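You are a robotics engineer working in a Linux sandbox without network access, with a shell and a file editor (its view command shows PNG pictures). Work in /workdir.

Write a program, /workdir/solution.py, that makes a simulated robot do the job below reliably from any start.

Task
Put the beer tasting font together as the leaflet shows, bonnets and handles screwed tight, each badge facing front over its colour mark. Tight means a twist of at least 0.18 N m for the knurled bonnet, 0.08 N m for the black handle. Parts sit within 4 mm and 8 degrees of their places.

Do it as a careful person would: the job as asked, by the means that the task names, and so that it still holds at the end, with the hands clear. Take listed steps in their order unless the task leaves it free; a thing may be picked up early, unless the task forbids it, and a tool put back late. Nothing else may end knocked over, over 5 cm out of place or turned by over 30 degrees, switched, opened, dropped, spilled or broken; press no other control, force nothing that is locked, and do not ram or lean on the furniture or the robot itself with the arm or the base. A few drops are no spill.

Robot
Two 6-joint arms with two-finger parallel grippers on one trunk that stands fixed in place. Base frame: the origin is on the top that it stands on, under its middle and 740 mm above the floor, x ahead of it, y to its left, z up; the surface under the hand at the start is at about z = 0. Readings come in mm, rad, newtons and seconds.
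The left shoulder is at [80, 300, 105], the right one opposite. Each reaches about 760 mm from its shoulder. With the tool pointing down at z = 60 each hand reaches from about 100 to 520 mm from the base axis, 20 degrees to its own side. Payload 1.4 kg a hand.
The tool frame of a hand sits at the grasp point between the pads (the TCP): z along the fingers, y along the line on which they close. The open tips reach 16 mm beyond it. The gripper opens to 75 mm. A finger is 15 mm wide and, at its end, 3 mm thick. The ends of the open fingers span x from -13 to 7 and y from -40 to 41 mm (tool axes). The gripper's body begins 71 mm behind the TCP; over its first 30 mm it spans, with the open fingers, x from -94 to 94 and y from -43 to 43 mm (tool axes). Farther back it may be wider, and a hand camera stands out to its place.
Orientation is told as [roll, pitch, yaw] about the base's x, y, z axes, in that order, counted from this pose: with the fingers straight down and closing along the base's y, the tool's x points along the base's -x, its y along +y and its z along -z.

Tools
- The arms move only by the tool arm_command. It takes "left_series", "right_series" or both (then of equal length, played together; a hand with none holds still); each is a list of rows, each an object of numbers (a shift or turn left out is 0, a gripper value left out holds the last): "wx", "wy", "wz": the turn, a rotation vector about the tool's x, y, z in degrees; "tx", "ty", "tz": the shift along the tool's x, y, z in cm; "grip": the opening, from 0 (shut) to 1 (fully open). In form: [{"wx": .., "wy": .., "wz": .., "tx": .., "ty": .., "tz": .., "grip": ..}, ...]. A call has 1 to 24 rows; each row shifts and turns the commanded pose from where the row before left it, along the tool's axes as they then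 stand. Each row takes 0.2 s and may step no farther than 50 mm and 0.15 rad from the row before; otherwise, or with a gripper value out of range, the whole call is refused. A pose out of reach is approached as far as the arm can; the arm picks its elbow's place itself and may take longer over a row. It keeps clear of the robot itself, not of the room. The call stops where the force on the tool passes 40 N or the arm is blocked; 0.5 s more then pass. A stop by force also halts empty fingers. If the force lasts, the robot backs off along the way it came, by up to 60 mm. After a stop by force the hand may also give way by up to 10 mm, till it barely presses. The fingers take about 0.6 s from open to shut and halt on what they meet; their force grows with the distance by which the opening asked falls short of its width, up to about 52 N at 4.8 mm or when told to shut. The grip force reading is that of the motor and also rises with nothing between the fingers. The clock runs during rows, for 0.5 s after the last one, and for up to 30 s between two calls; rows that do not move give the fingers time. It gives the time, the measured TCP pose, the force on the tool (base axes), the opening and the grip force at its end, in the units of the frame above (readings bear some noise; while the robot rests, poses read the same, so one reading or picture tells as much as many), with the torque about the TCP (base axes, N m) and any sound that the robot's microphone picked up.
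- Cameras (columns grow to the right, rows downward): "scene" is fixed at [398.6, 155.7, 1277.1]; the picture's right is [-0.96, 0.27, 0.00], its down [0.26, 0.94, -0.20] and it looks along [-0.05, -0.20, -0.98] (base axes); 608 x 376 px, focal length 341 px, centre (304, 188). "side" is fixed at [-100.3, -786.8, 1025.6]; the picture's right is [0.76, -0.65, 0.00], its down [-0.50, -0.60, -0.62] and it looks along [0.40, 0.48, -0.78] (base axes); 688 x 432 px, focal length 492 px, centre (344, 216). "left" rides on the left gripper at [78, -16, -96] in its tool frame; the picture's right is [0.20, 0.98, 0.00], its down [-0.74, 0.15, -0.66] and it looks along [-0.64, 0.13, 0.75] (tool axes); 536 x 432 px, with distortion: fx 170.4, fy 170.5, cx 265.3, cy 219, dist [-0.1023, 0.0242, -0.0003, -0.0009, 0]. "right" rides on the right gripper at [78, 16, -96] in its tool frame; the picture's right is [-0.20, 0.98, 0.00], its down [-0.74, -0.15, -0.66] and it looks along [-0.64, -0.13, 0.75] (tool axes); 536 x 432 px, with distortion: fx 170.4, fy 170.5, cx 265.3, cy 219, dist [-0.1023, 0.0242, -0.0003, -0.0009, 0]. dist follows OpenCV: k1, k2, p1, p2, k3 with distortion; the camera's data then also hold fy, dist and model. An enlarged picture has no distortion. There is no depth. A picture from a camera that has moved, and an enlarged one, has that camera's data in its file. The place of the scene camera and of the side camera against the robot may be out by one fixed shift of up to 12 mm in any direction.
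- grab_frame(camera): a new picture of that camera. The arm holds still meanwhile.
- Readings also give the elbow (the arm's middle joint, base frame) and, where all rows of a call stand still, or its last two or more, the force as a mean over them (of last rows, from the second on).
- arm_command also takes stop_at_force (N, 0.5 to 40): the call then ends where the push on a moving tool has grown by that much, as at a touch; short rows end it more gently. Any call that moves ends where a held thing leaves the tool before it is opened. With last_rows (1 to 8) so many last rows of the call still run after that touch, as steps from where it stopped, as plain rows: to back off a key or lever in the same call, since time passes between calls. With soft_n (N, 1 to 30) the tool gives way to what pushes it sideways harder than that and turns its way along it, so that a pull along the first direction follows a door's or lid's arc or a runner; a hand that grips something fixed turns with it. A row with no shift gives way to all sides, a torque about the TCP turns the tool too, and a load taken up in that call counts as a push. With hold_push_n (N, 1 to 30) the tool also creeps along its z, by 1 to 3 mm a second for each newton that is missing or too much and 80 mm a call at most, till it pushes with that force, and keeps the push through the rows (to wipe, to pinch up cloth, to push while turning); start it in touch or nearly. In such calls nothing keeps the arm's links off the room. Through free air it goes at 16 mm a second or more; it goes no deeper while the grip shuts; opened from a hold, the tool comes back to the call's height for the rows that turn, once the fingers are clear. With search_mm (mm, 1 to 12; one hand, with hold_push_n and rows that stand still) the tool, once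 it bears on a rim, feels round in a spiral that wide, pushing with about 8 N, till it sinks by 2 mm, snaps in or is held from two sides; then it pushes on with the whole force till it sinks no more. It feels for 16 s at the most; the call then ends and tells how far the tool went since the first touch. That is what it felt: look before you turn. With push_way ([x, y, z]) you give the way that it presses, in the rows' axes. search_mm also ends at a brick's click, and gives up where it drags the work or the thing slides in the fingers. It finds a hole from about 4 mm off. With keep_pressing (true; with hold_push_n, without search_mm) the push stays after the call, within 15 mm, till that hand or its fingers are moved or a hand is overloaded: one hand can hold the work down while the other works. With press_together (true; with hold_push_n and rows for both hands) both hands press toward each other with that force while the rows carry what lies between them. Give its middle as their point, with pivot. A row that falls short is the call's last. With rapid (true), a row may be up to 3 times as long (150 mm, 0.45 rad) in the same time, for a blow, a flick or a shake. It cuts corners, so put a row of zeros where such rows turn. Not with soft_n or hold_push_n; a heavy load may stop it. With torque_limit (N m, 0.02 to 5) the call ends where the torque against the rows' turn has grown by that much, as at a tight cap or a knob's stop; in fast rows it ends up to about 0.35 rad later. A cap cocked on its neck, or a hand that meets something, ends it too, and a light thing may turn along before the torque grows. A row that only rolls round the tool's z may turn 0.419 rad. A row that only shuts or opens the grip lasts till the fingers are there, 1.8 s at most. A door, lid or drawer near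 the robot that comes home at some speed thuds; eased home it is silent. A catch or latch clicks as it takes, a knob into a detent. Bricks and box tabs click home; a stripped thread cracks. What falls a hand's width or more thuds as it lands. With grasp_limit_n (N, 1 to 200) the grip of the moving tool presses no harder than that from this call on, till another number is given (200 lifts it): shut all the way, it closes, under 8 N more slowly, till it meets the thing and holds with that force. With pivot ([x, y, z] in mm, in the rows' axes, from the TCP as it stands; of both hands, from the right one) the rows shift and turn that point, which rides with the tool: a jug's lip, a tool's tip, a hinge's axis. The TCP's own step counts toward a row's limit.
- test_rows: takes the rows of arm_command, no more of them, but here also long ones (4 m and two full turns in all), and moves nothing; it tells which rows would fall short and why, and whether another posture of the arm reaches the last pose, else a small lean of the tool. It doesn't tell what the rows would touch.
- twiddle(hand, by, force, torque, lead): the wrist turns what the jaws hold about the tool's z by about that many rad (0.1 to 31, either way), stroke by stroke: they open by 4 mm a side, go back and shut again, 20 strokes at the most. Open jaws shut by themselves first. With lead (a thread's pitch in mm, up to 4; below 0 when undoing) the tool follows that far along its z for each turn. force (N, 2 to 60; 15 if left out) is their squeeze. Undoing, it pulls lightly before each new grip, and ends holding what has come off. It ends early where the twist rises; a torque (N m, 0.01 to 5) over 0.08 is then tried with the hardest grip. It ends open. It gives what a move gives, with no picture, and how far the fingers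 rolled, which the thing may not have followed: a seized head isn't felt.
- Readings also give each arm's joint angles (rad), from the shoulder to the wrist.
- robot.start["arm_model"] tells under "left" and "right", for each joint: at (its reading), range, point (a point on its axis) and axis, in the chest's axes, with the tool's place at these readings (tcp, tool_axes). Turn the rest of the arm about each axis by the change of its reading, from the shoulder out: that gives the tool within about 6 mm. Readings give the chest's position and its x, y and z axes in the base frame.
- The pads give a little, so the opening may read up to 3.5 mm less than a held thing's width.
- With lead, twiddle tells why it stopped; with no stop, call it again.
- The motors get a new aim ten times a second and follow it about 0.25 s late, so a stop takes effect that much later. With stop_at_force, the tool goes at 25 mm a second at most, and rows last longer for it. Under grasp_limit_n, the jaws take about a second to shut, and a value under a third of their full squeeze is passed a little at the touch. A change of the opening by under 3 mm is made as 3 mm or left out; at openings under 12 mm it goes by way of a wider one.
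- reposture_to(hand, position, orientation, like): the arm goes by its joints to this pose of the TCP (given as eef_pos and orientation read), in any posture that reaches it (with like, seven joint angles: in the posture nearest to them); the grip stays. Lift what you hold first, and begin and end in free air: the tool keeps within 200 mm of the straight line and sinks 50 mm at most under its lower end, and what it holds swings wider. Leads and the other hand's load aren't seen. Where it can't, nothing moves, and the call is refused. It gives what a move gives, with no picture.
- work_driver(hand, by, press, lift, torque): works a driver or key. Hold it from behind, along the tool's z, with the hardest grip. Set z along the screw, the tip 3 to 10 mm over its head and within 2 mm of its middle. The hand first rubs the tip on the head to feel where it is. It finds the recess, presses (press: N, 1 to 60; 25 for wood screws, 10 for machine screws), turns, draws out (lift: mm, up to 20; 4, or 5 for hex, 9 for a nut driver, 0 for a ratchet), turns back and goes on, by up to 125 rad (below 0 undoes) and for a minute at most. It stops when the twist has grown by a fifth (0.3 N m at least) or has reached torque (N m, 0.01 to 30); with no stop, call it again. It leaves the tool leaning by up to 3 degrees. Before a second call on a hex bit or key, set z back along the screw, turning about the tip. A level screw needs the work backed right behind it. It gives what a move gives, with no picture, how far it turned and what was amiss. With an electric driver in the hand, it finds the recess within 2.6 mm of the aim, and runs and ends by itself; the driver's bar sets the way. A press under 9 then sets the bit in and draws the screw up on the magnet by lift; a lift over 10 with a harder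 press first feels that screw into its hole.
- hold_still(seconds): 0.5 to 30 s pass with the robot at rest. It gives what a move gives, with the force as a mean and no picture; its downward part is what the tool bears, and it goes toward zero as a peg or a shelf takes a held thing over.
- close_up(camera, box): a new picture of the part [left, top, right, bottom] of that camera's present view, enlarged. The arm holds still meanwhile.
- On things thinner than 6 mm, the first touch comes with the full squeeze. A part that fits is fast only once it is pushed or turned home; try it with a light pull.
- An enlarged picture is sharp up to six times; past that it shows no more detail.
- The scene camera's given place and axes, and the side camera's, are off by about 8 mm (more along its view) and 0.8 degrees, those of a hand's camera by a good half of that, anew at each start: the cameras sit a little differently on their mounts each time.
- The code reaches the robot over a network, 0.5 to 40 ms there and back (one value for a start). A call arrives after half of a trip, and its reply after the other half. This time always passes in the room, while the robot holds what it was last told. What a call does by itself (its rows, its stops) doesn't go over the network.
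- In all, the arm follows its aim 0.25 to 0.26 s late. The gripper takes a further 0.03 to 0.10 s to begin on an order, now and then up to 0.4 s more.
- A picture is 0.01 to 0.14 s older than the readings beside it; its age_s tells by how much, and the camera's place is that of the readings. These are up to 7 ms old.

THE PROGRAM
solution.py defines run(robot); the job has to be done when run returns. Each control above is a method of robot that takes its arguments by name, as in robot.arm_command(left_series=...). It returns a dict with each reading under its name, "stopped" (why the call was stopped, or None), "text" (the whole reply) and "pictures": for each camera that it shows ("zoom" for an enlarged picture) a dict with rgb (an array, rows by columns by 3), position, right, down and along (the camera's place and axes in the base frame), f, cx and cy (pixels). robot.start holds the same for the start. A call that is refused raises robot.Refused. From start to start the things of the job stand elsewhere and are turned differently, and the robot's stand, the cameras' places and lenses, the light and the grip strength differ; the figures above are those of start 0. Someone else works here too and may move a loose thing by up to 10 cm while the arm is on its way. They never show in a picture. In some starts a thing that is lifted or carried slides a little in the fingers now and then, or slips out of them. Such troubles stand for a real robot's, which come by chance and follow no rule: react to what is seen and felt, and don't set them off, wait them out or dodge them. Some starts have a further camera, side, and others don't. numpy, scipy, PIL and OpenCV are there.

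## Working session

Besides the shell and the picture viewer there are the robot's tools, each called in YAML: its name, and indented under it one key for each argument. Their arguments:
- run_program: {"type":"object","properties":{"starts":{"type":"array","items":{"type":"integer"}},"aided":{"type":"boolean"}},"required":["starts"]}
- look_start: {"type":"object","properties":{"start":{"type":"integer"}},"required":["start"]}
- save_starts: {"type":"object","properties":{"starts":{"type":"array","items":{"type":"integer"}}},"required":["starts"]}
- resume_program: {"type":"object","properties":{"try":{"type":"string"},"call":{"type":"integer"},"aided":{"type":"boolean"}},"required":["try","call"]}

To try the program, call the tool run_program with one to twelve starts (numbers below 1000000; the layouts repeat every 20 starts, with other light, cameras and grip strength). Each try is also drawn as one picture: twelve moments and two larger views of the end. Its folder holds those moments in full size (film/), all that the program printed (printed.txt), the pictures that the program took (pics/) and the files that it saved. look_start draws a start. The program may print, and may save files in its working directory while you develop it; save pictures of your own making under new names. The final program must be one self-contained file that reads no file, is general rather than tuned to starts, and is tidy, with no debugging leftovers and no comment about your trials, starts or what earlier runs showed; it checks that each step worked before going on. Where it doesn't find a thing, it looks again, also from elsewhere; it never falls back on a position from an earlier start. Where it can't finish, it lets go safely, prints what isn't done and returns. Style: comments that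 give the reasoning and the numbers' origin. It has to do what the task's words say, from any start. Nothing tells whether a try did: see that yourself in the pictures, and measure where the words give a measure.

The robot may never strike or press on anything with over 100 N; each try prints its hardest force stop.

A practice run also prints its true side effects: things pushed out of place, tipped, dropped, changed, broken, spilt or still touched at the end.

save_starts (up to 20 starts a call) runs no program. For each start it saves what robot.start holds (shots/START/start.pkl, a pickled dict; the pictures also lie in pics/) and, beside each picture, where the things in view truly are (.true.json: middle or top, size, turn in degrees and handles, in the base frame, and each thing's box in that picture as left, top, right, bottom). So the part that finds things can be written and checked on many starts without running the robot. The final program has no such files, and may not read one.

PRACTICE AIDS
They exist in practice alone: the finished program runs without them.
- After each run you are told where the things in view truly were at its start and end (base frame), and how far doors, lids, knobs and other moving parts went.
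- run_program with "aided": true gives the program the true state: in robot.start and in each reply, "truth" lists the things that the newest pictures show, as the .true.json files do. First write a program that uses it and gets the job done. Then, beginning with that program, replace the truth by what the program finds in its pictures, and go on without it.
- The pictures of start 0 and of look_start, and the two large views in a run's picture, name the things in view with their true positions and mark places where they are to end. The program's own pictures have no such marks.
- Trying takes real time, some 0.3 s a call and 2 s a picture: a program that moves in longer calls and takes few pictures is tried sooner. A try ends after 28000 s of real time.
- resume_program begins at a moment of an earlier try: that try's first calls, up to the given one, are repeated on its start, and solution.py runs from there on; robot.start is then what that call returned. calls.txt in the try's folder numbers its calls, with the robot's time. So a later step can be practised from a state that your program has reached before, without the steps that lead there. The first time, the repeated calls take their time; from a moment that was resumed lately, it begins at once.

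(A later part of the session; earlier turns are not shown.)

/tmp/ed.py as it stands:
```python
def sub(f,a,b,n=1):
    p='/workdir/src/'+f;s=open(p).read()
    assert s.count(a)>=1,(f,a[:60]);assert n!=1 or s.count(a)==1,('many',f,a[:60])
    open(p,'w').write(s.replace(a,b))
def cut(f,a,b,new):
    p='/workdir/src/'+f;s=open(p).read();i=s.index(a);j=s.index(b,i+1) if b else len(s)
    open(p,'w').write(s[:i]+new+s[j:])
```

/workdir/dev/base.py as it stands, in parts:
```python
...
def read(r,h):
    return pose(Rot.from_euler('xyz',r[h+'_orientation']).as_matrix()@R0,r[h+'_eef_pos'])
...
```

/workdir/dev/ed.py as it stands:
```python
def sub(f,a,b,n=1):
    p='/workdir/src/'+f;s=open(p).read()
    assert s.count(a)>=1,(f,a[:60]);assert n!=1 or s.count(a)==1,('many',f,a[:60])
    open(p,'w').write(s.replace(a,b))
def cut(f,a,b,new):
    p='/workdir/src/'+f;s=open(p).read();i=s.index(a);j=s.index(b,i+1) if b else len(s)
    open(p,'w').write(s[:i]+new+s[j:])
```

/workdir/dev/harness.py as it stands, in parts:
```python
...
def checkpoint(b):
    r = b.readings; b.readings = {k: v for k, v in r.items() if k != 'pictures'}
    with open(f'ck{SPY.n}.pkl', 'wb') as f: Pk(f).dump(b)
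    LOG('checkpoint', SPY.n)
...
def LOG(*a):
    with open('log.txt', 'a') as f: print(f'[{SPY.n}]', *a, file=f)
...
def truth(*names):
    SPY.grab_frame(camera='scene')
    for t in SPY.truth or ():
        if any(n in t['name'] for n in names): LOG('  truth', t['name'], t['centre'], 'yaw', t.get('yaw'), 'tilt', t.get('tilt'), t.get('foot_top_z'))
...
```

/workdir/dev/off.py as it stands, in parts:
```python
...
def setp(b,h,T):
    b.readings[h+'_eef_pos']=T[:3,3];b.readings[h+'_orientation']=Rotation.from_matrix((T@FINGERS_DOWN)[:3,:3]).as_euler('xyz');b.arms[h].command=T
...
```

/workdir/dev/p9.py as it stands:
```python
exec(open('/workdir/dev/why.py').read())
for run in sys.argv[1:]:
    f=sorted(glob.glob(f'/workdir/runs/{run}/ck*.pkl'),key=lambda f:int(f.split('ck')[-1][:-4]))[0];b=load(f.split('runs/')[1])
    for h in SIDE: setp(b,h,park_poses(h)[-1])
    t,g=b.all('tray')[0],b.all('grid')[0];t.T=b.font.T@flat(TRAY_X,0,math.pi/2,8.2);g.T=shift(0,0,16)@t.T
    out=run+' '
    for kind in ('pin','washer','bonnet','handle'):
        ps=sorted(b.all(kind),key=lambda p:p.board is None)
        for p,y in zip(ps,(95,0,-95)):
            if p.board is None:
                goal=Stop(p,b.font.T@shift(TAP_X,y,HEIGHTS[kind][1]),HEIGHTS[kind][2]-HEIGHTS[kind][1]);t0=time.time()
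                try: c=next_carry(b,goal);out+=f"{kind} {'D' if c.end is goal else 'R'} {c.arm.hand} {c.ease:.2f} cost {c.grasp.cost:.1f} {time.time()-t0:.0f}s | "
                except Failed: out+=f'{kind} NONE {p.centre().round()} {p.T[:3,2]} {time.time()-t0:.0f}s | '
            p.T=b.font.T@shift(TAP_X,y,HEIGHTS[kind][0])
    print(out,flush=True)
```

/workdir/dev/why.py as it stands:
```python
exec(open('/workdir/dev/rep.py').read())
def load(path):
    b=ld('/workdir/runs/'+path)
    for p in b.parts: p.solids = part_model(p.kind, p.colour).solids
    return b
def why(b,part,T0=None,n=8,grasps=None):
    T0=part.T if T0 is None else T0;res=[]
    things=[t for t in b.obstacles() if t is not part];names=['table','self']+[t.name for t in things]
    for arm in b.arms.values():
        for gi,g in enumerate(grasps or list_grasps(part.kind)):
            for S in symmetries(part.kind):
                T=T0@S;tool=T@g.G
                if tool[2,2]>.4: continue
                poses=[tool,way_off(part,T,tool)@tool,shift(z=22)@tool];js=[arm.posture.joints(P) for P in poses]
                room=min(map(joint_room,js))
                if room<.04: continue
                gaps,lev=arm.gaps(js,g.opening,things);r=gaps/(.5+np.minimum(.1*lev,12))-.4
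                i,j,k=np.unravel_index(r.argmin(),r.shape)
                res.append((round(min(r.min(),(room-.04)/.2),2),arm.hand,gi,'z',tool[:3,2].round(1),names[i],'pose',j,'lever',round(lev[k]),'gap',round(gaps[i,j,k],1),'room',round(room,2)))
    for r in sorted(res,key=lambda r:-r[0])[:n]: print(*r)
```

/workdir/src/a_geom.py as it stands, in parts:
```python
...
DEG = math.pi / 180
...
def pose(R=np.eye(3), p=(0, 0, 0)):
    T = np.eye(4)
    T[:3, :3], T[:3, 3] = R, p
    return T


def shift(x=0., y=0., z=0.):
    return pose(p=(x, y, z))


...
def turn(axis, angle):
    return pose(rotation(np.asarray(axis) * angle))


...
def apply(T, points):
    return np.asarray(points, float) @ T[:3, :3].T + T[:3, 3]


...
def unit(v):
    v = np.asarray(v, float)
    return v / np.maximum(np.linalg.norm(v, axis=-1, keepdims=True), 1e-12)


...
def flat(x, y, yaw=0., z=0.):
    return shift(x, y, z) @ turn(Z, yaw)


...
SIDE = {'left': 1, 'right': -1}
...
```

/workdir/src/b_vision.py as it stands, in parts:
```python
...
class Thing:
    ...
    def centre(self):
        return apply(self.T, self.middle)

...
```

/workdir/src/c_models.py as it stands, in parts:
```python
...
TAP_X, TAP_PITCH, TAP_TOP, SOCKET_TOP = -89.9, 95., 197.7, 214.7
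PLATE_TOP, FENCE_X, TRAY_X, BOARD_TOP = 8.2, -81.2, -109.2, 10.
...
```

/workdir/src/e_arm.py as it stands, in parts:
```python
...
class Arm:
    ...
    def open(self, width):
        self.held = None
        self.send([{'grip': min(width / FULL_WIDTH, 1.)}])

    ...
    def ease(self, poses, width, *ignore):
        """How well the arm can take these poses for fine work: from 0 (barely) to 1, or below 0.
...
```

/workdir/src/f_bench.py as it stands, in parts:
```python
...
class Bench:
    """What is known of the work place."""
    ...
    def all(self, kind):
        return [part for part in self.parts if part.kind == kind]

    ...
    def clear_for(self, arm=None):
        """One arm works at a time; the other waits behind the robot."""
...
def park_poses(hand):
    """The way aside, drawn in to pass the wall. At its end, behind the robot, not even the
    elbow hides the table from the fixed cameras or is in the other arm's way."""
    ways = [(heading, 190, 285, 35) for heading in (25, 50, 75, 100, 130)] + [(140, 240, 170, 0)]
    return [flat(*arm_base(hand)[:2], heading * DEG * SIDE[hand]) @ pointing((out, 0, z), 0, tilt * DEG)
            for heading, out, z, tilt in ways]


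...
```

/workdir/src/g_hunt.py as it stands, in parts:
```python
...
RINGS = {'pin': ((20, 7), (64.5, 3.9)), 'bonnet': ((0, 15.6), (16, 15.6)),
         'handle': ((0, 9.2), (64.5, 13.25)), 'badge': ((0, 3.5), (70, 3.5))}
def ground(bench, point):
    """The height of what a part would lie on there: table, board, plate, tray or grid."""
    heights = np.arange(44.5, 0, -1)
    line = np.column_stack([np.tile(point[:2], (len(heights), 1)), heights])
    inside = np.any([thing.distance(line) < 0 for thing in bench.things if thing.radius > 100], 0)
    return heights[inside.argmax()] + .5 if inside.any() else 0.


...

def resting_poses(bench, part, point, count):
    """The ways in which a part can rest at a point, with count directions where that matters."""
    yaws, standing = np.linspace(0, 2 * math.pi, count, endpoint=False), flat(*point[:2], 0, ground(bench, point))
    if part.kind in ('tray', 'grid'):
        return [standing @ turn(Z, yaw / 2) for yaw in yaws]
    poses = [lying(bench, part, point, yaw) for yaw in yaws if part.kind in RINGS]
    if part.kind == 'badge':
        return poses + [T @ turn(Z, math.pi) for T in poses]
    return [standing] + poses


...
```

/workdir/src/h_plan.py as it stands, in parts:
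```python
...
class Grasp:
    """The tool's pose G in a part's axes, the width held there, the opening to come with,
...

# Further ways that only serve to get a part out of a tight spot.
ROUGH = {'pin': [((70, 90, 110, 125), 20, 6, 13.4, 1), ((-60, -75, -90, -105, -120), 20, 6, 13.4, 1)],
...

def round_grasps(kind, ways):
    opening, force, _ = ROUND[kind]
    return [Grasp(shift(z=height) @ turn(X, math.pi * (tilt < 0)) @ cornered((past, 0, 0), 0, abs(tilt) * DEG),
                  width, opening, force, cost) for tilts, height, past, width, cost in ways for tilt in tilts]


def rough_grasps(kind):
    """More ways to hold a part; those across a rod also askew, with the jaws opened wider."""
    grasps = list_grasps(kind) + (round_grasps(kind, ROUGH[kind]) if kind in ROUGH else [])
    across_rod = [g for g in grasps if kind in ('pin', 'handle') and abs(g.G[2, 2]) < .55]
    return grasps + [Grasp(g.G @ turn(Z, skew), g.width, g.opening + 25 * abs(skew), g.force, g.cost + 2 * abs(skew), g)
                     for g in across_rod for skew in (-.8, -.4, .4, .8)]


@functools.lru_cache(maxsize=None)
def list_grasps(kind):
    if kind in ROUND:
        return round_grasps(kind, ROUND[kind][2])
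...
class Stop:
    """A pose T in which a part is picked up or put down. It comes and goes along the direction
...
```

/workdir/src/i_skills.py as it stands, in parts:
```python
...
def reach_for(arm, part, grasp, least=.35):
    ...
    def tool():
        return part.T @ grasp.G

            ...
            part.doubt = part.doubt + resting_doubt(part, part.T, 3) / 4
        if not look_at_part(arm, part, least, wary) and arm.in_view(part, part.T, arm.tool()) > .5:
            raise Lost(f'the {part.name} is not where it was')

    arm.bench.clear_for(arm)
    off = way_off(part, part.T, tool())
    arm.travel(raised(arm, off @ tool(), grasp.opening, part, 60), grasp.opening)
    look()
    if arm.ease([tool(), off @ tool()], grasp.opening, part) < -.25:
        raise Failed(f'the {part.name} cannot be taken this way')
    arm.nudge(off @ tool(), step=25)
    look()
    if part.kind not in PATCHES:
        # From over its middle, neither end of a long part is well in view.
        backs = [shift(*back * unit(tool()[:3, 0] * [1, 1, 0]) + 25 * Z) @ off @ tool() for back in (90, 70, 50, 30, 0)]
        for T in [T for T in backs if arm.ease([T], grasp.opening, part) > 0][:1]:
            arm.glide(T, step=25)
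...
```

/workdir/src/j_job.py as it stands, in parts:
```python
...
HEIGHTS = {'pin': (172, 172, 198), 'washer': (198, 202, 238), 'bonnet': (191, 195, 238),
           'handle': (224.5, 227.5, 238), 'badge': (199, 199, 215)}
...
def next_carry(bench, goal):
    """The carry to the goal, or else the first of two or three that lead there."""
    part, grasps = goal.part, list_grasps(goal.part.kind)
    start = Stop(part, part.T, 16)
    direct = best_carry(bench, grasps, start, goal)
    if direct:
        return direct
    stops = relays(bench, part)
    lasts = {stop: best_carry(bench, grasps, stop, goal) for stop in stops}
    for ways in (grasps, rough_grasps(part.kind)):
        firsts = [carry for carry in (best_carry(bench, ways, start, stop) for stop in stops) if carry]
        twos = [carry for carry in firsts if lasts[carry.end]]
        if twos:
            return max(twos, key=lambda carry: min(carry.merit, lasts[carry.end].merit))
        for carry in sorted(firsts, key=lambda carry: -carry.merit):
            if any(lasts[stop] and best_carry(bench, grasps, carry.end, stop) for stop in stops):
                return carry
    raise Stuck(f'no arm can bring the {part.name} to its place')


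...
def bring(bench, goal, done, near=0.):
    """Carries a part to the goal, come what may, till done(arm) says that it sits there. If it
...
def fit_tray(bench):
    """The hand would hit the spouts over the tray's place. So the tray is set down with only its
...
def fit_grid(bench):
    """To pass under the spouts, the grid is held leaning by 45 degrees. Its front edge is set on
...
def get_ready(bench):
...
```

```bash
cd /workdir && cat >> dev/why.py <<'EOF'
def first(run):
    f=sorted(glob.glob(f'/workdir/runs/{run}/ck*.pkl'),key=lambda f:int(f.split('ck')[-1][:-4]))[0];b=load(f.split('runs/')[1])
    for h in SIDE: setp(b,h,park_poses(h)[-1])
    return b
def upto(b,kind):
    t,g=b.all('tray')[0],b.all('grid')[0];t.T=b.font.T@flat(TRAY_X,0,math.pi/2,8.2);g.T=shift(0,0,16)@t.T
    for kk in list(HEIGHTS)[:list(HEIGHTS).index(kind)]:
        for p,y in zip(b.all(kk),(95,0,-95)): p.T=b.font.T@shift(TAP_X,y,HEIGHTS[kk][0])
EOF
python - <<'EOF'
exec(open('/workdir/dev/why.py').read())
for run in ('037_start4','037_start13','038_start14'):
    b=first(run);upto(b,'handle');print(run,b.font.T[:2,3],[(t.name,t.T[:2,3].round()) for t in b.things if t.name in('leaflet','handle board')])
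    for p in b.all('handle'):
        if p.board is None: print(p.centre(),p.T[:3,2]);why(b,p,n=4,grasps=rough_grasps('handle'))
EOF
./v 2 1 shots/4/pics/000_scene.png shots/13/pics/000_scene.png shots/14/pics/000_scene.png shots/18/pics/000_scene.png
```

```text
037_start4 [ 426.63 -156.13] [('leaflet', array([573., 183.])), ('leaflet', array([ 559., -554.])), ('handle board', array([ 311., -399.]))]
[ 247.59 -320.1    10.72] [-0.99  0.13  0.02]
-2.1 right 74 z [-0.  -0.3 -1. ] table pose 0 lever 13 gap -3.1 room 0.42
-2.5 right 90 z [-0.  -0.3 -1. ] pin pose 0 lever 200 gap -26.2 room 0.41
-2.79 right 96 z [ 0.3 -0.  -0.9] handle board pose 0 lever 13 gap -4.3 room 0.56
-2.94 right 80 z [ 0.3 -0.  -0.9] handle board pose 0 lever 13 gap -4.6 room 0.51
[ 390.58 -319.57   12.44] [-1.   -0.02  0.06]
-2.24 right 78 z [ 0.3  0.  -1. ] font pose 1 lever 133 gap -23.1 room 0.72
-2.32 right 14 z [-0.1  0.3 -1. ] handle board pose 0 lever 0 gap -1.0 room 0.2
-2.54 right 81 z [ 0.3  0.  -1. ] handle board pose 0 lever 8 gap -2.8 room 0.72
-2.72 right 15 z [ 0.3 -0.2 -0.9] font pose 0 lever 6 gap -2.7 room 0.72
[ 298.25 -342.41   20.53] [0.28 0.96 0.  ]
1.21 right 94 z [ 0.1 -0.4 -0.9] bonnet pose 0 lever 189 gap 20.1 room 0.58
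0.3 right 63 z [ 0.1  0.3 -1. ] yellow badge pose 0 lever 145 gap 8.8 room 0.28
0.02 right 78 z [ 0.1 -0.4 -0.9] bonnet pose 0 lever 189 gap 5.2 room 0.56
-0.03 right 90 z [-0.  0. -1.] yellow badge pose 0 lever 126 gap 4.6 room 0.42
037_start13 [437.68 -53.82] [('leaflet', array([ 566., -306.])), ('leaflet', array([572., 276.])), ('handle board', array([ 379., -302.]))]
[ 373.95 -223.04    9.49] [ 0.99 -0.08  0.08]
-2.48 right 93 z [ 0.1 -0.  -1. ] font pose 0 lever 13 gap -3.7 room 0.22
-3.07 right 5 z [-0.2  0.3 -0.9] handle board pose 0 lever 8 gap -3.5 room 0.18
-3.09 right 38 z [-0.2  0.  -1. ] handle board pose 0 lever 12 gap -4.7 room 0.11
-3.1 right 45 z [-0.1  0.3 -1. ] handle board pose 0 lever 12 gap -4.7 room 0.41
038_start14 [ 451.49 -139.91] [('leaflet', array([571., 284.])), ('leaflet', array([ 601., -412.])), ('handle board', array([ 406., -380.]))]
[ 223.36 -372.65   11.1 ] [-0.37  0.93  0.04]
2.31 right 25 z [ 0.1 -0.3 -1. ] self pose 1 lever 128 gap 37.5 room 0.5
2.19 right 15 z [ 0.1 -0.3 -1. ] self pose 1 lever 128 gap 36.2 room 0.48
1.97 right 80 z [ 0.1 -0.3 -1. ] table pose 0 lever 0 gap 1.2 room 0.44
1.89 right 14 z [-0.  0. -1.] table pose 0 lever 13 gap 4.1 room 0.48
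[ 580.93 -351.78   11.47] [0.32 0.94 0.07]
-1.54 right 69 z [ 0.6  0.4 -0.7] blue badge pose 0 lever 132 gap -14.3 room 0.96
-1.58 right 14 z [ 0.3 -0.  -1. ] table pose 0 lever 0 gap -0.6 room 0.38
-1.58 right 15 z [ 0.1 -0.3 -0.9] table pose 0 lever 0 gap -0.6 room 0.23
-1.58 right 16 z [ 0.  -0.6 -0.8] table pose 0 lever 0 gap -0.6 room 0.06
```

View /tmp/a.png

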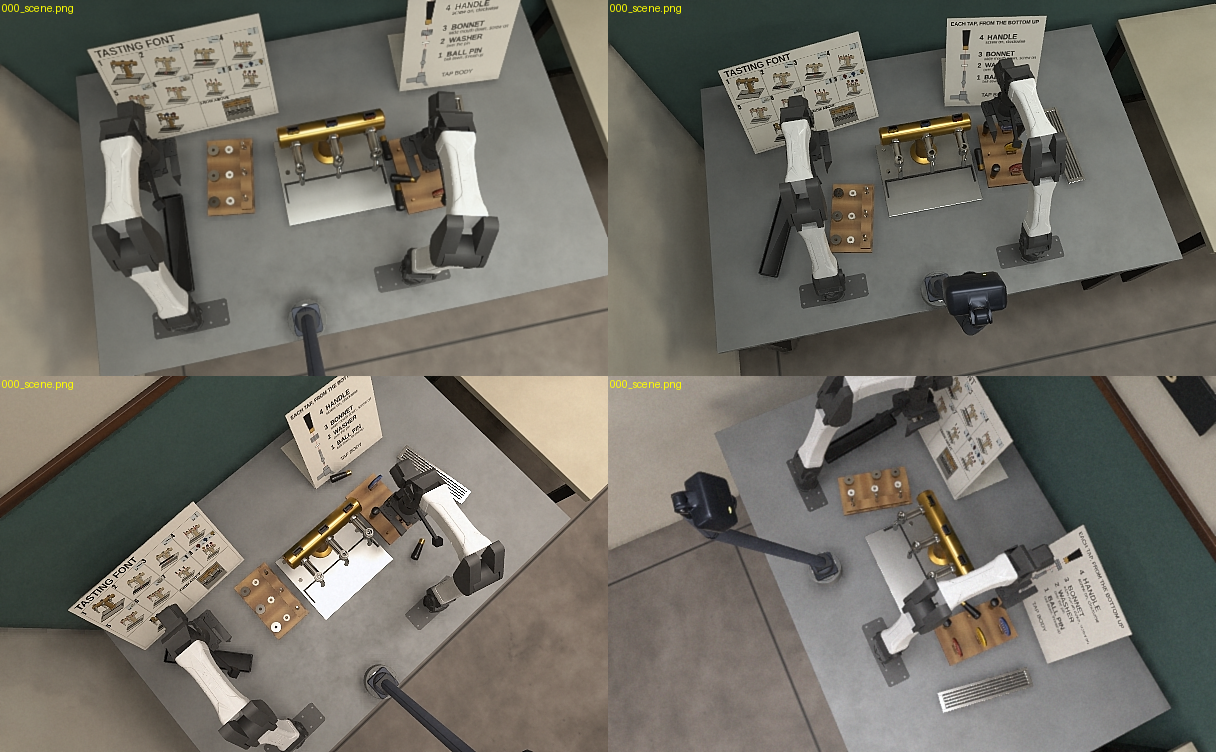

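```bash
cd /workdir && python - <<'EOF'
exec(open('/workdir/dev/ed.py').read())
cut('h_plan.py','# Further ways that only serve','def round_grasps','''# Further ways that only serve to get a part out of a tight spot. For rods: the height, how far
# the fingertips reach past the axis (a groove leaves little room), and the width.
ROUGH = {'washer': [((1, 12, 22), .9, 6, 20.9, 1)], 'bonnet': [((1, 15), 5, 6, 31.2, 1), ((105, 120), 1.5, 8, 31.2, 1)],
         'handle': [((1, 15, 30), 58, 6, 26.3, 1)]}
RODS = {'pin': ((20, 4, 13.4), (45, 2.5, 7.8)), 'handle': ((61, 7, 26), (62, .5, 26), (34, 5, 21.5))}


''')
cut('h_plan.py','def rough_grasps(kind):','@functools.lru_cache(maxsize=None)\ndef list_grasps','''def rough_grasps(kind):
    """More ways to hold a part; those across a rod also askew, with the jaws opened wider."""
    ways = [((side * tilt,), height, past - 13 * max(math.cos(tilt * DEG), 0), width, 1 + (past < 1))
            for height, past, width in RODS.get(kind, ()) for tilt in (52, 70, 90, 110, 128) for side in (1, -1)]
    across_rod = round_grasps(kind, ways) if ways else []
    askew = [Grasp(g.G @ turn(Z, skew), g.width, g.opening + 25 * abs(skew), g.force, g.cost + 2 * abs(skew), g)
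             for g in across_rod for skew in (-.8, -.4, .4, .8)]
    return list_grasps(kind) + (round_grasps(kind, ROUGH[kind]) if kind in ROUGH else []) + across_rod + askew


''')
sub('j_job.py','''    start = Stop(part, part.T, 16)
    direct''','''    start = Stop(part, above_ground(bench, part), 16)
    direct''')
sub('g_hunt.py','def resting_poses(','''def above_ground(bench, part):
    """A lying part's pose, raised where it is believed to lie deeper than it can."""
    if part.kind not in RINGS or abs(part.T[2, 2]) > .8:
        return part.T
    (z0, _), (z1, _) = RINGS[part.kind]
    a, b = (max(ground(bench, point) + r - point[2], 0) * Z + point
            for point, r in ((apply(part.T, (0, 0, z)), r) for z, r in RINGS[part.kind]))
    if math.dist(a, apply(part.T, (0, 0, z0))) > 4 or math.dist(b, apply(part.T, (0, 0, z1))) > 4:
        return part.T
    return shift(*a) @ pose(Rotation.from_rotvec(np.cross(part.T[:3, 2], unit(b - a))).as_matrix() @ part.T[:3, :3], (0, 0, 0)) @ shift(z=-z0)


def resting_poses(''')
EOF
sed -i 's/for run in sys.argv\[1:\]:/for run in sys.argv[1:]:/' dev/p9.py; export OMP_NUM_THREADS=1 OPENBLAS_NUM_THREADS=1; (python dev/p9.py 037_start4  037_start18  > /tmp/o1 2>&1 & python dev/p9.py 037_start13 038_start14 038_start8 > /tmp/o2 2>&1; wait); cat /tmp/o1 /tmp/o2
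```

```text
037_start4 handle R right 0.95 cost 2.8 51s | handle R right 0.39 cost 2.8 47s | handle R right 0.95 cost 2.6 52s | 
037_start18 bonnet D right 0.82 cost 0.0 1s | handle R right 0.27 cost 1.8 31s | 
037_start13 handle R right 0.32 cost 2.8 49s | 
038_start14 handle D right 0.90 cost 0.3 1s | handle R right 0.57 cost 2.0 48s | 
038_start8 bonnet R left 1.00 cost 0.0 17s | handle R right 0.19 cost 1.0 48s | 
```

```bash
cd /workdir && python - <<'EOF'
exec(open('/workdir/dev/ed.py').read())
cut('g_hunt.py','def above_ground(','def resting_poses(','''def above_ground(bench, part):
    """A part's pose, raised if it lies on its side and is believed to be a little too deep."""
    rings = [(apply(part.T, (0, 0, z)), r) for z, r in RINGS.get(part.kind, ()) if abs(part.T[2, 2]) < .8]
    depths = [ground(bench, point) + r - point[2] for point, r in rings]
    return shift(z=max([0] + [depth for depth in depths if depth < 4])) @ part.T


''')
sub('i_skills.py',"arm.ease([tool(), off @ tool()], grasp.opening, part) < -.25","arm.ease([shift(z=3) @ tool(), off @ tool()], grasp.opening, part) < -.25")
EOF
cat > dev/e18.py <<'EOF'
def experiment(robot):
    b=Bench(robot);get_ready(b);b.stage=1;checkpoint(b)
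    try:
        fit_tray(b);b.stage=2;checkpoint(b);fit_grid(b);b.stage=3;checkpoint(b)
    except Failed as f: LOG('FAILED',f)
    global deliver
    real=deliver
    class Direct(Exception): pass
    def deliver(c):
        if c.end is goal: raise Direct
        real(c)
    for p in [p for p in b.all('handle') if p.board is None][::-1]:
        goal=Stop(p,b.font.T@shift(TAP_X,-95,227.5),10.5)
        try: bring(b,goal,None)
        except Direct: LOG('DIRECT');truth('handle')
        except Failed as f: LOG('FAILED',f)
        checkpoint(b)
    b.clear_for()
EOF
./mk dev/e18.py
```

```text
(no output)
```

run_program:
  starts: [24,33,34,28]
  aided: true

```text
start 24: the program ran to its end; ended at 514 s after 281 calls; force stops 0; side effects: none; picture: runs/039_start24/film.png
truly, at the start (base frame, mm): ball pin middle [342.0, 102.0, 43.0], turned -98.0 degrees; nylon washer middle [348.0, 146.0, 21.0], turned -98.0 degrees; yellow beer badge middle [328.0, -421.0, 48.0], turned -89.0 degrees; ball pin middle [416.0, 92.0, 43.0], turned -98.0 degrees; nylon washer middle [422.0, 136.0, 21.0], turned -98.0 degrees; blue beer badge middle [403.0, -420.0, 48.0], turned -89.0 degrees; ball pin middle [491.0, 82.0, 43.0], turned -98.0 degrees; nylon washer middle [497.0, 126.0, 21.0], turned -98.0 degrees; red beer badge middle [253.0, -422.0, 48.0], turned -89.0 degrees; narrow drip tray middle [264.0, 306.0, 11.0], turned 180.0 degrees; drip grid middle [401.0, -526.0, 7.0], turned 172.0 degrees; knurled bonnet middle [354.0, 190.0, 18.0], turned -98.0 degrees; black handle middle [265.0, -314.0, 12.0], turned 82.0 degrees; knurled bonnet middle [428.0, 180.0, 18.0], turned -98.0 degrees; black handle middle [315.0, -336.0, 21.0], turned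 -92.0 degrees; knurled bonnet middle [503.0, 170.0, 18.0], turned -98.0 degrees
truly, at the end (base frame, mm): ball pin middle [342.0, 102.0, 43.0], turned -98.0 degrees; nylon washer middle [348.0, 146.0, 21.0], turned -98.0 degrees; yellow beer badge middle [337.0, -436.0, 48.0], turned -89.0 degrees; ball pin middle [416.0, 92.0, 43.0], turned -98.0 degrees; nylon washer middle [422.0, 136.0, 21.0], turned -98.0 degrees; blue beer badge middle [412.0, -434.0, 48.0], turned -89.0 degrees; ball pin middle [491.0, 82.0, 43.0], turned -98.0 degrees; nylon washer middle [497.0, 126.0, 21.0], turned -98.0 degrees; red beer badge middle [262.0, -437.0, 48.0], turned -89.0 degrees; narrow drip tray middle [264.0, 306.0, 11.0], turned 180.0 degrees; drip grid middle [401.0, -526.0, 7.0], turned 172.0 degrees; knurled bonnet middle [354.0, 190.0, 18.0], turned -98.0 degrees; black handle middle [197.0, -92.0, 12.0], turned 42.0 degrees; knurled bonnet middle [428.0, 180.0, 18.0], turned -98.0 degrees; black handle middle [191.0, -184.0, 12.0], turned -80.0 degrees; knurled bonnet middle [503.0, 170.0, 18.0], turned -98.0 degrees

start 33: the program ran to its end; ended at 384 s after 230 calls; force stops 0; side effects: none; picture: runs/039_start33/film.png
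truly, at the start (base frame, mm): ball pin middle [188.0, 182.0, 43.0], turned -101.0 degrees; nylon washer middle [197.0, 226.0, 21.0], turned -101.0 degrees; yellow beer badge middle [388.0, -327.0, 48.0], turned -94.0 degrees; ball pin middle [262.0, 167.0, 43.0], turned -101.0 degrees; nylon washer middle [271.0, 211.0, 21.0], turned -101.0 degrees; blue beer badge middle [463.0, -333.0, 48.0], turned -94.0 degrees; ball pin middle [335.0, 152.0, 43.0], turned -101.0 degrees; nylon washer middle [344.0, 197.0, 21.0], turned -101.0 degrees; red beer badge middle [314.0, -322.0, 48.0], turned -94.0 degrees; narrow drip tray middle [265.0, 435.0, 11.0], turned -21.0 degrees; drip grid middle [384.0, -499.0, 7.0], turned -177.0 degrees; knurled bonnet middle [206.0, 269.0, 18.0], turned -101.0 degrees; black handle middle [319.0, -249.0, 48.0], turned -94.0 degrees; knurled bonnet middle [279.0, 255.0, 18.0], turned -101.0 degrees; black handle middle [384.0, -221.0, 12.0], turned 85.0 degrees; knurled bonnet middle [353.0, 240.0, 18.0], turned -101.0 degrees
truly, at the end (base frame, mm): ball pin middle [188.0, 182.0, 43.0], turned -101.0 degrees; nylon washer middle [197.0, 226.0, 21.0], turned -101.0 degrees; yellow beer badge middle [388.0, -327.0, 48.0], turned -94.0 degrees; ball pin middle [262.0, 167.0, 43.0], turned -101.0 degrees; nylon washer middle [271.0, 211.0, 21.0], turned -101.0 degrees; blue beer badge middle [463.0, -333.0, 48.0], turned -94.0 degrees; ball pin middle [335.0, 152.0, 43.0], turned -101.0 degrees; nylon washer middle [344.0, 197.0, 21.0], turned -101.0 degrees; red beer badge middle [314.0, -322.0, 48.0], turned -94.0 degrees; narrow drip tray middle [336.0, -50.0, 19.0], turned -90.0 degrees; drip grid middle [337.0, -50.0, 31.0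], turned -90.0 degrees; knurled bonnet middle [206.0, 269.0, 18.0], turned -101.0 degrees; black handle middle [319.0, -249.0, 48.0], turned -94.0 degrees; knurled bonnet middle [279.0, 255.0, 18.0], turned -101.0 degrees; black handle middle [384.0, -221.0, 12.0], turned 85.0 degrees; knurled bonnet middle [353.0, 240.0, 18.0], turned -101.0 degrees

start 34: the program ran to its end; ended at 627 s after 419 calls; force stops 0; side effects: none; picture: runs/039_start34/film.png
truly, at the start (base frame, mm): ball pin middle [338.0, 43.0, 43.0], turned -90.0 degrees; nylon washer middle [338.0, 88.0, 21.0], turned -90.0 degrees; yellow beer badge middle [401.0, -417.0, 48.0], turned -90.0 degrees; ball pin middle [413.0, 43.0, 43.0], turned -90.0 degrees; nylon washer middle [413.0, 88.0, 21.0], turned -90.0 degrees; blue beer badge middle [476.0, -418.0, 48.0], turned -90.0 degrees; ball pin middle [488.0, 43.0, 43.0], turned -90.0 degrees; nylon washer middle [488.0, 88.0, 21.0], turned -90.0 degrees; red beer badge middle [326.0, -417.0, 48.0], turned -90.0 degrees; narrow drip tray middle [406.0, 352.0, 11.0], turned 41.0 degrees; drip grid middle [371.0, -605.0, 7.0], turned -170.0 degrees; knurled bonnet middle [338.0, 132.0, 18.0], turned -90.0 degrees; black handle middle [219.0, -381.0, 12.0], turned -158.0 degrees; knurled bonnet middle [413.0, 132.0, 18.0], turned -90.0 degrees; black handle middle [401.0, -344.0, 48.0], turned -90.0 degrees; knurled bonnet middle [488.0, 132.0, 18.0], turned -90.0 degrees
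truly, at the end (base frame, mm): ball pin middle [338.0, 43.0, 43.0], turned -90.0 degrees; nylon washer middle [338.0, 88.0, 21.0], turned -90.0 degrees; yellow beer badge middle [401.0, -417.0, 48.0], turned -90.0 degrees; ball pin middle [413.0, 43.0, 43.0], turned -90.0 degrees; nylon washer middle [413.0, 88.0, 21.0], turned -90.0 degrees; blue beer badge middle [476.0, -418.0, 48.0], turned -90.0 degrees; ball pin middle [488.0, 43.0, 43.0], turned -90.0 degrees; nylon washer middle [488.0, 88.0, 21.0], turned -90.0 degrees; red beer badge middle [326.0, -417.0, 48.0], turned -90.0 degrees; narrow drip tray middle [335.0, -149.0, 19.0], turned -90.0 degrees; drip grid middle [332.0, -146.0, 36.0], turned -90.0 degrees; knurled bonnet middle [338.0, 132.0, 18.0], turned -90.0 degrees; black handle middle [219.0, -381.0, 12.0], turned -158.0 degrees; knurled bonnet middle [413.0, 132.0, 18.0], turned -90.0 degrees; black handle middle [401.0, -344.0, 48.0], turned -90.0 degrees; knurled bonnet middle [488.0, 132.0, 18.0], turned -90.0 degrees

start 28: the program ran to its end; ended at 474 s after 272 calls; force stops 0; side effects: none; picture: runs/039_start28/film.png
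truly, at the start (base frame, mm): ball pin middle [255.0, 157.0, 43.0], turned -81.0 degrees; nylon washer middle [248.0, 201.0, 21.0], turned -81.0 degrees; yellow beer badge middle [408.0, -317.0, 48.0], turned -89.0 degrees; ball pin middle [329.0, 169.0, 43.0], turned -81.0 degrees; nylon washer middle [322.0, 213.0, 21.0], turned -81.0 degrees; blue beer badge middle [483.0, -316.0, 48.0], turned -89.0 degrees; ball pin middle [403.0, 181.0, 43.0], turned -81.0 degrees; nylon washer middle [396.0, 225.0, 21.0], turned -81.0 degrees; red beer badge middle [333.0, -318.0, 48.0], turned -89.0 degrees; narrow drip tray middle [271.0, 387.0, 11.0], turned 16.0 degrees; drip grid middle [361.0, -504.0, 7.0], turned 151.0 degrees; knurled bonnet middle [241.0, 245.0, 18.0], turned -81.0 degrees; black handle middle [333.0, -245.0, 48.0], turned -89.0 degrees; knurled bonnet middle [315.0, 257.0, 18.0], turned -81.0 degrees; black handle middle [425.0, -247.0, 22.0], turned -116.0 degrees; knurled bonnet middle [378.0, 270.0, 18.0], turned -114.0 degrees
truly, at the end (base frame, mm): ball pin middle [255.0, 157.0, 43.0], turned -81.0 degrees; nylon washer middle [248.0, 201.0, 21.0], turned -81.0 degrees; yellow beer badge middle [407.0, -314.0, 48.0], turned -89.0 degrees; ball pin middle [329.0, 169.0, 43.0], turned -81.0 degrees; nylon washer middle [322.0, 213.0, 21.0], turned -81.0 degrees; blue beer badge middle [482.0, -312.0, 48.0], turned -89.0 degrees; ball pin middle [403.0, 181.0, 43.0], turned -81.0 degrees; nylon washer middle [396.0, 225.0, 21.0], turned -81.0 degrees; red beer badge middle [332.0, -315.0, 48.0], turned -89.0 degrees; narrow drip tray middle [336.0, -50.0, 19.0], turned -90.0 degrees; drip grid middle [337.0, -51.0, 31.0], turned -90.0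 degrees; knurled bonnet middle [241.0, 245.0, 18.0], turned -81.0 degrees; black handle middle [331.0, -242.0, 48.0], turned -89.0 degrees; knurled bonnet middle [315.0, 257.0, 18.0], turned -81.0 degrees; black handle middle [181.0, -68.0, 12.0], turned -54.0 degrees; knurled bonnet middle [378.0, 270.0, 18.0], turned -114.0 degrees
```

```bash
cd /workdir; for s in 24 33 34 28; do echo "=== $s"; ./lg 039_start$s 0 -q | grep -v "truth drip\|^\[.*\]  [a-z]*[ .(]" | awk '/font \[/{f=1} f' | cut -c1-200; done
```

```text
=== 24
[135] ('yellow', 'blue', 'red') font [451.31 -137.45] ck135
[135] TROUBLE no arm can bring the tray to its place
[141] found tray [269.57 320.84 10.86] [0. -0. 1.]
[141] TROUBLE no arm can bring the tray to its place
[141] FAILED no arm can bring the tray to its place
[141] carry handle right [237.43 -170. 9.2 ] 0.91 [-12.4 -0. 32.9 2.1 0.9 1.5] 2.6 #66han.06/12 #67han.36/48 #69han.35/73 #70han.45/100^3 c2.3
[188] carry handle right final 0.9 [-6.8 0. 64.9 0. 2. 0. ] 0.3
[188] DIRECT
[189] TROUBLE no arm can bring the handle to its place #75boa.06/9
[193] found handle [423.84 -300.41 7.77] [-1. 0.04 0.03]
[193] TROUBLE no arm can bring the handle to its place
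[193] FAILED no arm can bring the handle to its place ck193
[193] carry handle right [226.46 -53.54 9.2 ] 0.96 [-16.9 -0. 60.9 -2.4 0.5 -1.6] 2.8
[196] slid handle board 4 0.4 #78han.22/58
[196] TROUBLE the handle is not where it was #80han.19/45^3
[203] found handle [249.13 -303.21 11.35] [-0.99 0.13 0.06]
[203] carry handle right [200. -297.43 9.2 ] 0.9 [-10.1 0. 73.1 0.8 1.8 0.5] 2.6
[228] TROUBLE the fingers missed the handle
[231] found handle [249.05 -302.72 12.01] [-0.99 0.13 0.07]
[231] carry handle right [226.46 -106.46 9.2 ] 0.67 [-9. -0. 54. -2. 0.4 -2. ] 1.8 #93boa.50/50 #97han.17/19 #98han.54/62^5
[259] second look 0.48
[277] second look 0.56 #104han.80/152^4 c3.6
[277] carry handle right final 0.95 [-6.5 0. 65.7 0. 1.7 0. ] 0.5
[277] DIRECT
=== 33
[85] ('yellow', 'blue', 'red') font [416.33 -74.13] ck85
[85] carry tray left final 0.84 [5.6 -26.7 24.5 0. 3.1 0. ] 0.0 #34tra.78/152^4 #42tra.39/65 #43tra.56/91^4
[128] then [3.1 -0.68 -1.13 0. 0. 0. ] [-1.8, 6.0, -1.9]
[129] then [1.84 -1.04 0.77 -0. -0.01 0.01] [4.9, -8.7, 0.9]
[130] then [-2.22 -0.92 -1.26 -0. 0. 0. ] [2.7, -4.5, 0.1] #45tra.40/120
[135] riding None [0.46 0.41 0.29] [-0.27 0.08 -0.01 0. 0. 0. ]
[136] tray -1.3 38.6
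[153] riding None [0.7 0.29 0.28] [0.02 -1.1 0.14 0. -0. -0. ]
[154] tray -1.0 1.4 ck154
[154] carry grid right final 0.81 [27. 0. 22.5 0. 3.1 0. ] 0.06666666666666667 #53gri.51/190^7 #54gri.52/190^15
[187] second look 0.46 #60gri.84/291^4
[223] riding None [0.71 0.65 0.41 0.41] [0. -1.12 0.27 0. 0. 0. ]
[224] TROUBLE no arm can bring the handle to its place
[228] found handle [353.91 -243.05 9.72] [0.99 -0.05 0.09]
[228] TROUBLE no arm can bring the handle to its place
[228] FAILED no arm can bring the handle to its place ck228 ck230
=== 34
[111] ('yellow', 'blue', 'red') font [473.61 -154.41] ck111
[111] carry tray left final 0.76 [1.1 -26.7 25.4 0. 2.8 0. ] 0.0
[151] then [4.49 0.51 2.62 0. -0.01 0. ] [-5.4, 13.7, -4.0]
[152] then [3.05 0.08 4.35 -0.01 -0.02 0.01] [2.5, -6.1, 4.0]
[153] then [-1.43 -1.18 1.96 -0.01 0. 0.01] [2.0, -4.8, 0.4] #53tra.41/134^2
[163] riding -1 [0.49 0.53 0.22] [-4.78 1.64 4.42 -0. 0.03 -0. ]
[164] tray -5.8 39.7 #56tra.34/131
[178] riding -1 [0.47 0.5 0.23] [-4.99 0.17 4.49 -0. 0.03 -0. ]
[179] tray -5.0 40.0 #59tra.32/128
[191] riding -1 [0.47 0.49 0.27] [-5.15 0.17 4.5 -0. 0.03 -0.01]
[192] tray -5.2 40.3 #62tra.31/127
[206] riding -1 [0.47 0.49 0.27] [-5.01 -0.19 4.51 -0. 0.03 -0.01]
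[207] tray -5.0 40.2 #65tra.32/129
[221] riding -1 [0.48 0.5 0.27] [-5.01 0.21 4.49 -0. 0.03 -0.01]
[222] tray -5.0 40.5 #68tra.32/129
[235] riding -1 [0.49 0.5 0.27] [-5. 0.05 4.5 -0. 0.03 -0.01]
[236] tray -5.0 40.5 #71tra.31/126
[249] riding -1 [0.47 0.47 0.27] [-4.99 -0.07 4.5 -0. 0.03 -0.01]
[250] tray -5.0 40.7 #74tra.33/129
[262] riding -1 [0.47 0.5 0.27] [-5.11 0.06 4.51 -0. 0.03 -0.01]
[263] tray -5.1 40.5 #77tra.48/123
[276] riding None [0.48 0.47 0.28] [-0.2 -0.11 0.03 0. -0. -0. ]
[277] tray -1.2 39.7
[300] riding None [0.63 0.2 0.25] [-0.07 -1.09 0.07 0. -0. -0. ]
[301] tray -1.1 1.2 ck301
[301] carry grid right final 0.91 [-39.3 0. 23.9 0. 2.7 0. ] 0.12666666666666668 #91gri.39/140^3
[369] riding None [0.65 0.61 0.32 0.31] [0. 1.58 -0.39 -0. 0. 0. ]
[370] carry handle right [226.46 -196.46 9.2 ] 0.17 [-12.4 -0. 32.9 2.6 0. 1.8] 1
[398] second look 0.54 c0.7
[414] carry handle right final 0.94 [-8.1 0. 63.6 0. 1.9 0. ] 0.3
[414] DIRECT
[415] carry handle right final 0.9 [-6.8 0. 64.9 0. 2. 0. ] 0.3
[415] DIRECT
=== 28
[95] ('yellow', 'blue', 'red') font [435.77 -63.1 ] ck95
[95] carry tray left final 0.83 [5.6 -26.7 24.5 0. 3.1 0. ] 0.0
[138] then [4.51 -1.1 3.11 -0. -0. -0. ] [-2.4, 4.0, -2.7]
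[139] then [3.6 -1.57 3.81 -0. -0.01 0. ] [-4.0, 6.1, -1.7]
[140] then [-0.95 -1.7 3.12 -0.01 0. 0. ] [4.4, -8.4, 1.6]
[145] riding None [0.55 0.39 0.24] [-0.27 -0.95 0.07 0. 0. 0. ]
[146] tray -1.3 36.6
[163] riding None [0.62 0.25 0.18] [0.02 -1.5 0.08 0. -0. -0. ]
[164] tray -1.0 1.8 ck164
[164] carry grid right final 0.81 [27. 0. 22.5 0. 3.1 0. ] 0.06666666666666667 #54gri.51/196^6 #55gri.53/206^13
[225] second look 0.56
[225] riding None [0.75 0.64 0.44 0.43] [-1.79 1.72 -0.24 0. 0. 0. ]
[226] carry handle right [143.54 -106.46 9.2 ] 0.19 [-11. 0. 41. 0.6 1.5 0.6] 2.6 #71han.09/12 #72han.52/62^5 #73fon.48/46 #75fon.47/41 c2.2
[268] carry handle right final 0.98 [-8.1 0. 63.6 0. 1.9 0. ] 0.3
[268] DIRECT
```

```bash
cd /workdir && ./lg 039_start34 330 372 -m | cut -c1-200 | grep -v "^\[.*\] over"; python - <<'EOF'
exec(open('/workdir/dev/why.py').read())
b=load('039_start24/ck135.pkl');p=b.all('tray')[0];print(p.T[:3,3]);why(b,p,n=3)
outside=b.font.T @ flat(-148, 0, math.pi / 2, PLATE_TOP)
why(b,p,outside @ shift(9 - 134.5) @ turn(Y, -4*DEG) @ shift(134.5),n=4);why(b,p,outside,n=3);print([(t.name,t.centre().round()) for t in b.things if t.kind=='handle'])
b=load('039_start24/ck193.pkl');p=[p for p in b.all('handle') if p.centre()[0]>400][0];why(b,p,above_ground(b,p),n=4,grasps=rough_grasps('handle'))
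b=load('039_start33/ck228.pkl');p=[p for p in b.all('handle') if p.board is None][0];why(b,p,above_ground(b,p),n=4,grasps=rough_grasps('handle'))
EOF
```

```text
[342] down [0. 0. 0.] [-12.77 -0.1 1.2 ] [-0.3, -0.6, 0.0]
[343] down [0. 0. 0.] [-9.7 -0.61 -1.32] [-2.2, 1.1, 1.2]
[344] down [0. 0. 0.] [-6.81 0.48 -3.54] [-3.6, 0.9, 1.9]
[345] down [0. 0. 0.] [-6.72 0.42 -3.58] [-8.6, -1.4, 4.2] #90fon.78/288 #91gri.39/140^3
[351]  truth narrow drip tray [335.0, -149.0, 19.0] yaw -90.0 tilt 0 [8.0, 30.0]
[351]  truth drip grid [322.0, -146.0, 37.0] yaw -86.0 tilt 22 [12.0, 62.0]
[351] confirm grid [-0. -2.61 1.47 1.56 0.07 0.28]
[351] poke left 1.0 (np.float64(0.0), np.float64(0.8203047484373349), 0) #92fon.64/199
[364] touch [-0.33 -0.8 1.42] [-0.2, -0.4, 0.3]
[365] touch [2.35 2.09 -1.03] [-2.1, 12.0, -1.0]
[366] touch [2.88 0.29 -4.18] [1.2, -1.7, -0.4] #93fon.62/145 #94gri.63/842^2
[369] riding None [0.65 0.61 0.32 0.31] [0. 1.58 -0.39 -0. 0. 0. ]
[370]  truth narrow drip tray [335.0, -149.0, 19.0] yaw -90.0 tilt 0 [8.0, 30.0]
[370]  truth drip grid [332.0, -146.0, 36.0] yaw -90.0 tilt 26 [9.0, 64.0]
[370] checkpoint 370
[370] carry handle right [226.46 -196.46 9.2 ] 0.17 [-12.4 -0. 32.9 2.6 0. 1.8] 1
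[269.9  321.02   0.  ]
1.71 left 12 z [ 0.1  0.  -1. ] self pose 0 lever 128 gap 26.3 room 0.64
1.47 left 4 z [ 0.1  0.  -1. ] self pose 0 lever 128 gap 23.3 room 0.64
0.78 left 13 z [ 0.2  0.  -1. ] self pose 0 lever 128 gap 14.7 room 0.7
0.89 right 5 z [-0.   0.3 -1. ] font pose 0 lever 100 gap 13.6 room 0.52
0.89 right 6 z [-0.   0.4 -0.9] font pose 0 lever 103 gap 13.8 room 0.59
0.85 right 0 z [-0.   0.2 -1. ] font pose 0 lever 100 gap 13.2 room 0.44
0.84 right 1 z [-0.   0.3 -1. ] font pose 0 lever 103 gap 13.3 room 0.5
0.87 left 14 z [ 0.  -0.3 -0.9] font pose 2 lever 103 gap 13.7 room 0.32
0.87 right 6 z [-0.   0.3 -0.9] font pose 0 lever 103 gap 13.7 room 0.62
0.86 right 0 z [-0.   0.1 -1. ] font pose 0 lever 100 gap 13.2 room 0.48
[('handle', array([ 270., -301.,   11.])), ('handle', array([ 424., -301.,    7.])), ('handle', array([ 323., -322.,   21.]))]
-0.55 right 39 z [ 0.6 -0.  -0.8] font pose 1 lever 128 gap -1.9 room 0.7
-0.89 right 127 z [ 0.6  0.2 -0.8] handle board pose 0 lever 0 gap -0.2 room 0.69
-1.05 right 128 z [ 0.6 -0.2 -0.8] font pose 0 lever 189 gap -8.1 room 0.69
-1.17 right 118 z [ 0.3  0.2 -0.9] font pose 1 lever 126 gap -9.6 room 0.77
-0.19 right 38 z [ 0.7 -0.  -0.7] font pose 2 lever 118 gap 2.5 room 0.64
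-0.32 right 100 z [-0.2  0.3 -0.9] handle pose 0 lever 114 gap 1.0 room 0.09
-0.54 left 124 z [ 0.7 -0.2 -0.7] font pose 2 lever 133 gap -1.7 room 0.07
-0.54 right 124 z [ 0.7 -0.2 -0.7] font pose 2 lever 133 gap -1.7 room 0.68
```

```bash
cd /workdir && ./lg 039_start34 301 346 -m | cut -c1-200; for r in 039_start33 039_start28 038_start5 038_start8; do grep -A40 "carry grid" runs/$r/log.txt | grep "over\|down" | sed -n '2p;5,6p' | cut -c1-100; done; ./vf 039_start34 .6 86 88 89 91 94; python - <<'EOF'
import pickle,numpy as np
C=pickle.load(open('/workdir/runs/039_start34/calls.pkl','rb'))
for n,k,kw,r in C[322:347]:
    if k=='arm_command': print(n,r['right_eef_pos'],r['right_force'],r['right_wrist_torque'],r['right_joint angles'][1:],r['right_gripper_width'])
EOF
```

```text
[301]  truth narrow drip tray [336.0, -149.0, 19.0] yaw -90.0 tilt 0 [8.0, 30.0]
[301]  truth drip grid [371.0, -605.0, 7.0] yaw -170.0 tilt 0 [0.0, 14.0]
[301] tray -1.1 1.2
[301] checkpoint 301
[301] carry grid right final 0.91 [-39.3 0. 23.9 0. 2.7 0. ] 0.12666666666666668 #81gri.79/291^3 #82gri.82/375 #83gri.86/345^2 #84gri.81/392 #85gri.61/256 #86fon.73/215^2 #87gri.77/345
[333] over [-19. -0.48 4.8 ] #88fon.62/158 #89gri.78/342
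[341] over [-16.52 0.06 3. ]
[342] down [0. 0. 0.] [-12.77 -0.1 1.2 ] [-0.3, -0.6, 0.0]
[343] down [0. 0. 0.] [-9.7 -0.61 -1.32] [-2.2, 1.1, 1.2]
[344] down [0. 0. 0.] [-6.81 0.48 -3.54] [-3.6, 0.9, 1.9]
[345] down [0. 0. 0.] [-6.72 0.42 -3.58] [-8.6, -1.4, 4.2]
[189] over [-9.89  0.57 10.24]
[192] down [0. 0. 0.] [-1.3   0.37  2.02] [-1.1, -0.2, 0.7]
[193] down [0. 0. 0.] [-0.67 -0.57  0.74] [-1.2, 1.0, -0.5]
[200] over [-9.76  0.47  9.42]
[203] down [0. 0. 0.] [ 0.01 -0.94  0.  ] [-1.1, 1.1, -0.4]
[212] over [-14.24  -0.03   5.5 ]
[215] down [0. 0. 0.] [-1.19  0.83 -1.77] [-1.0, 1.1, 0.4]
[202] over [-13.05  -1.76   4.95]
[205] down [0. 0. 0.] [-6.83  4.67  1.6 ] [-3.7, -2.9, -0.8]
324 [209.4, -264.3, 185.4] [-0.2, -2.2, 1.6] [-0.07, 0.03, -0.07] [-0.899, 0.0, 2.225, 1.457, 0.763, -1.827] 55.2
325 [269.2, -188.6, 93.5] [1.4, -1.9, 2.8] [-0.11, 0.13, 0.07] [-0.909, 0.0, 2.728, 0.471, 1.541, -1.171] 55.2
328 [294.8, -190.0, 65.3] [-0.8, 1.3, -0.4] [-0.18, 0.07, -0.03] [-0.754, 0.0, 2.81, 0.232, 1.468, -1.232] 55.2
329 [297.2, -189.6, 65.9] [-2.8, -0.7, -4.0] [-0.11, 0.04, -0.08] [-0.744, 0.0, 2.806, 0.223, 1.454, -1.243] 55.2
330 [297.4, -188.4, 69.5] [1.3, -0.2, -1.5] [-0.07, 0.08, -0.02] [-0.756, 0.0, 2.805, 0.223, 1.456, -1.244] 55.2
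331 [297.2, -187.8, 70.2] [0.0, 0.7, -4.5] [-0.04, -0.04, -0.07] [-0.759, 0.0, 2.805, 0.223, 1.459, -1.244] 55.2
332 [296.6, -187.0, 70.5] [1.5, 0.3, -2.3] [-0.05, 0.02, 0.05] [-0.761, 0.0, 2.805, 0.223, 1.461, -1.241] 55.2
333 [296.7, -187.7, 70.6] [0.8, -0.1, -2.3] [-0.04, 0.02, 0.0] [-0.761, 0.0, 2.805, 0.225, 1.459, -1.243] 55.2
336 [298.6, -188.1, 69.3] [-1.8, 0.8, 1.9] [-0.2, 0.07, -0.02] [-0.75, 0.0, 2.805, 0.216, 1.452, -1.244] 55.2
337 [299.0, -187.7, 70.0] [-1.5, 1.5, -1.2] [-0.11, 0.03, -0.05] [-0.75, 0.0, 2.805, 0.211, 1.45, -1.244] 55.2
338 [299.2, -187.7, 70.0] [-1.3, 0.0, -1.0] [-0.08, -0.01, -0.01] [-0.75, 0.0, 2.805, 0.211, 1.443, -1.25] 55.2
339 [299.8, -187.3, 69.1] [-2.6, -0.4, -1.5] [-0.07, 0.09, -0.03] [-0.742, 0.0, 2.805, 0.206, 1.443, -1.25] 55.2
340 [299.6, -187.3, 69.0] [0.7, -0.2, -2.0] [-0.09, 0.01, -0.04] [-0.742, 0.0, 2.805, 0.206, 1.443, -1.248] 55.2
341 [299.6, -187.3, 69.0] [-0.7, -0.4, -2.2] [-0.03, -0.01, -0.01] [-0.742, 0.0, 2.805, 0.206, 1.443, -1.25] 55.2
342 [303.4, -187.5, 67.2] [-0.3, -0.6, 0.0] [-0.03, 0.03, 0.03] [-0.717, 0.0, 2.805, 0.183, 1.436, -1.257] 55.2
343 [306.3, -188.0, 64.6] [-2.2, 1.1, 1.2] [-0.11, 0.12, -0.08] [-0.695, 0.0, 2.812, 0.154, 1.433, -1.26] 55.2
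344 [309.3, -187.0, 62.3] [-3.6, 0.9, 1.9] [-0.21, 0.2, -0.12] [-0.672, 0.0, 2.813, 0.126, 1.422, -1.265] 55.2
345 [309.4, -187.1, 62.2] [-8.6, -1.4, 4.2] [-0.23, 0.15, -0.14] [-0.672, 0.0, 2.813, 0.126, 1.421, -1.265] 55.2
346 [311.2, -186.2, 63.3] [-3.6, -1.4, 2.7] [-0.09, 0.17, -0.01] [-0.668, 0.0, 2.817, 0.108, 1.421, -1.267] 68.2
347 [295.0, -184.2, 85.0] [0.4, -1.3, -3.2] [0.07, -0.15, 0.05] [-0.813, 0.0, 2.786, 0.258, 1.466, -1.239] 68.2
```

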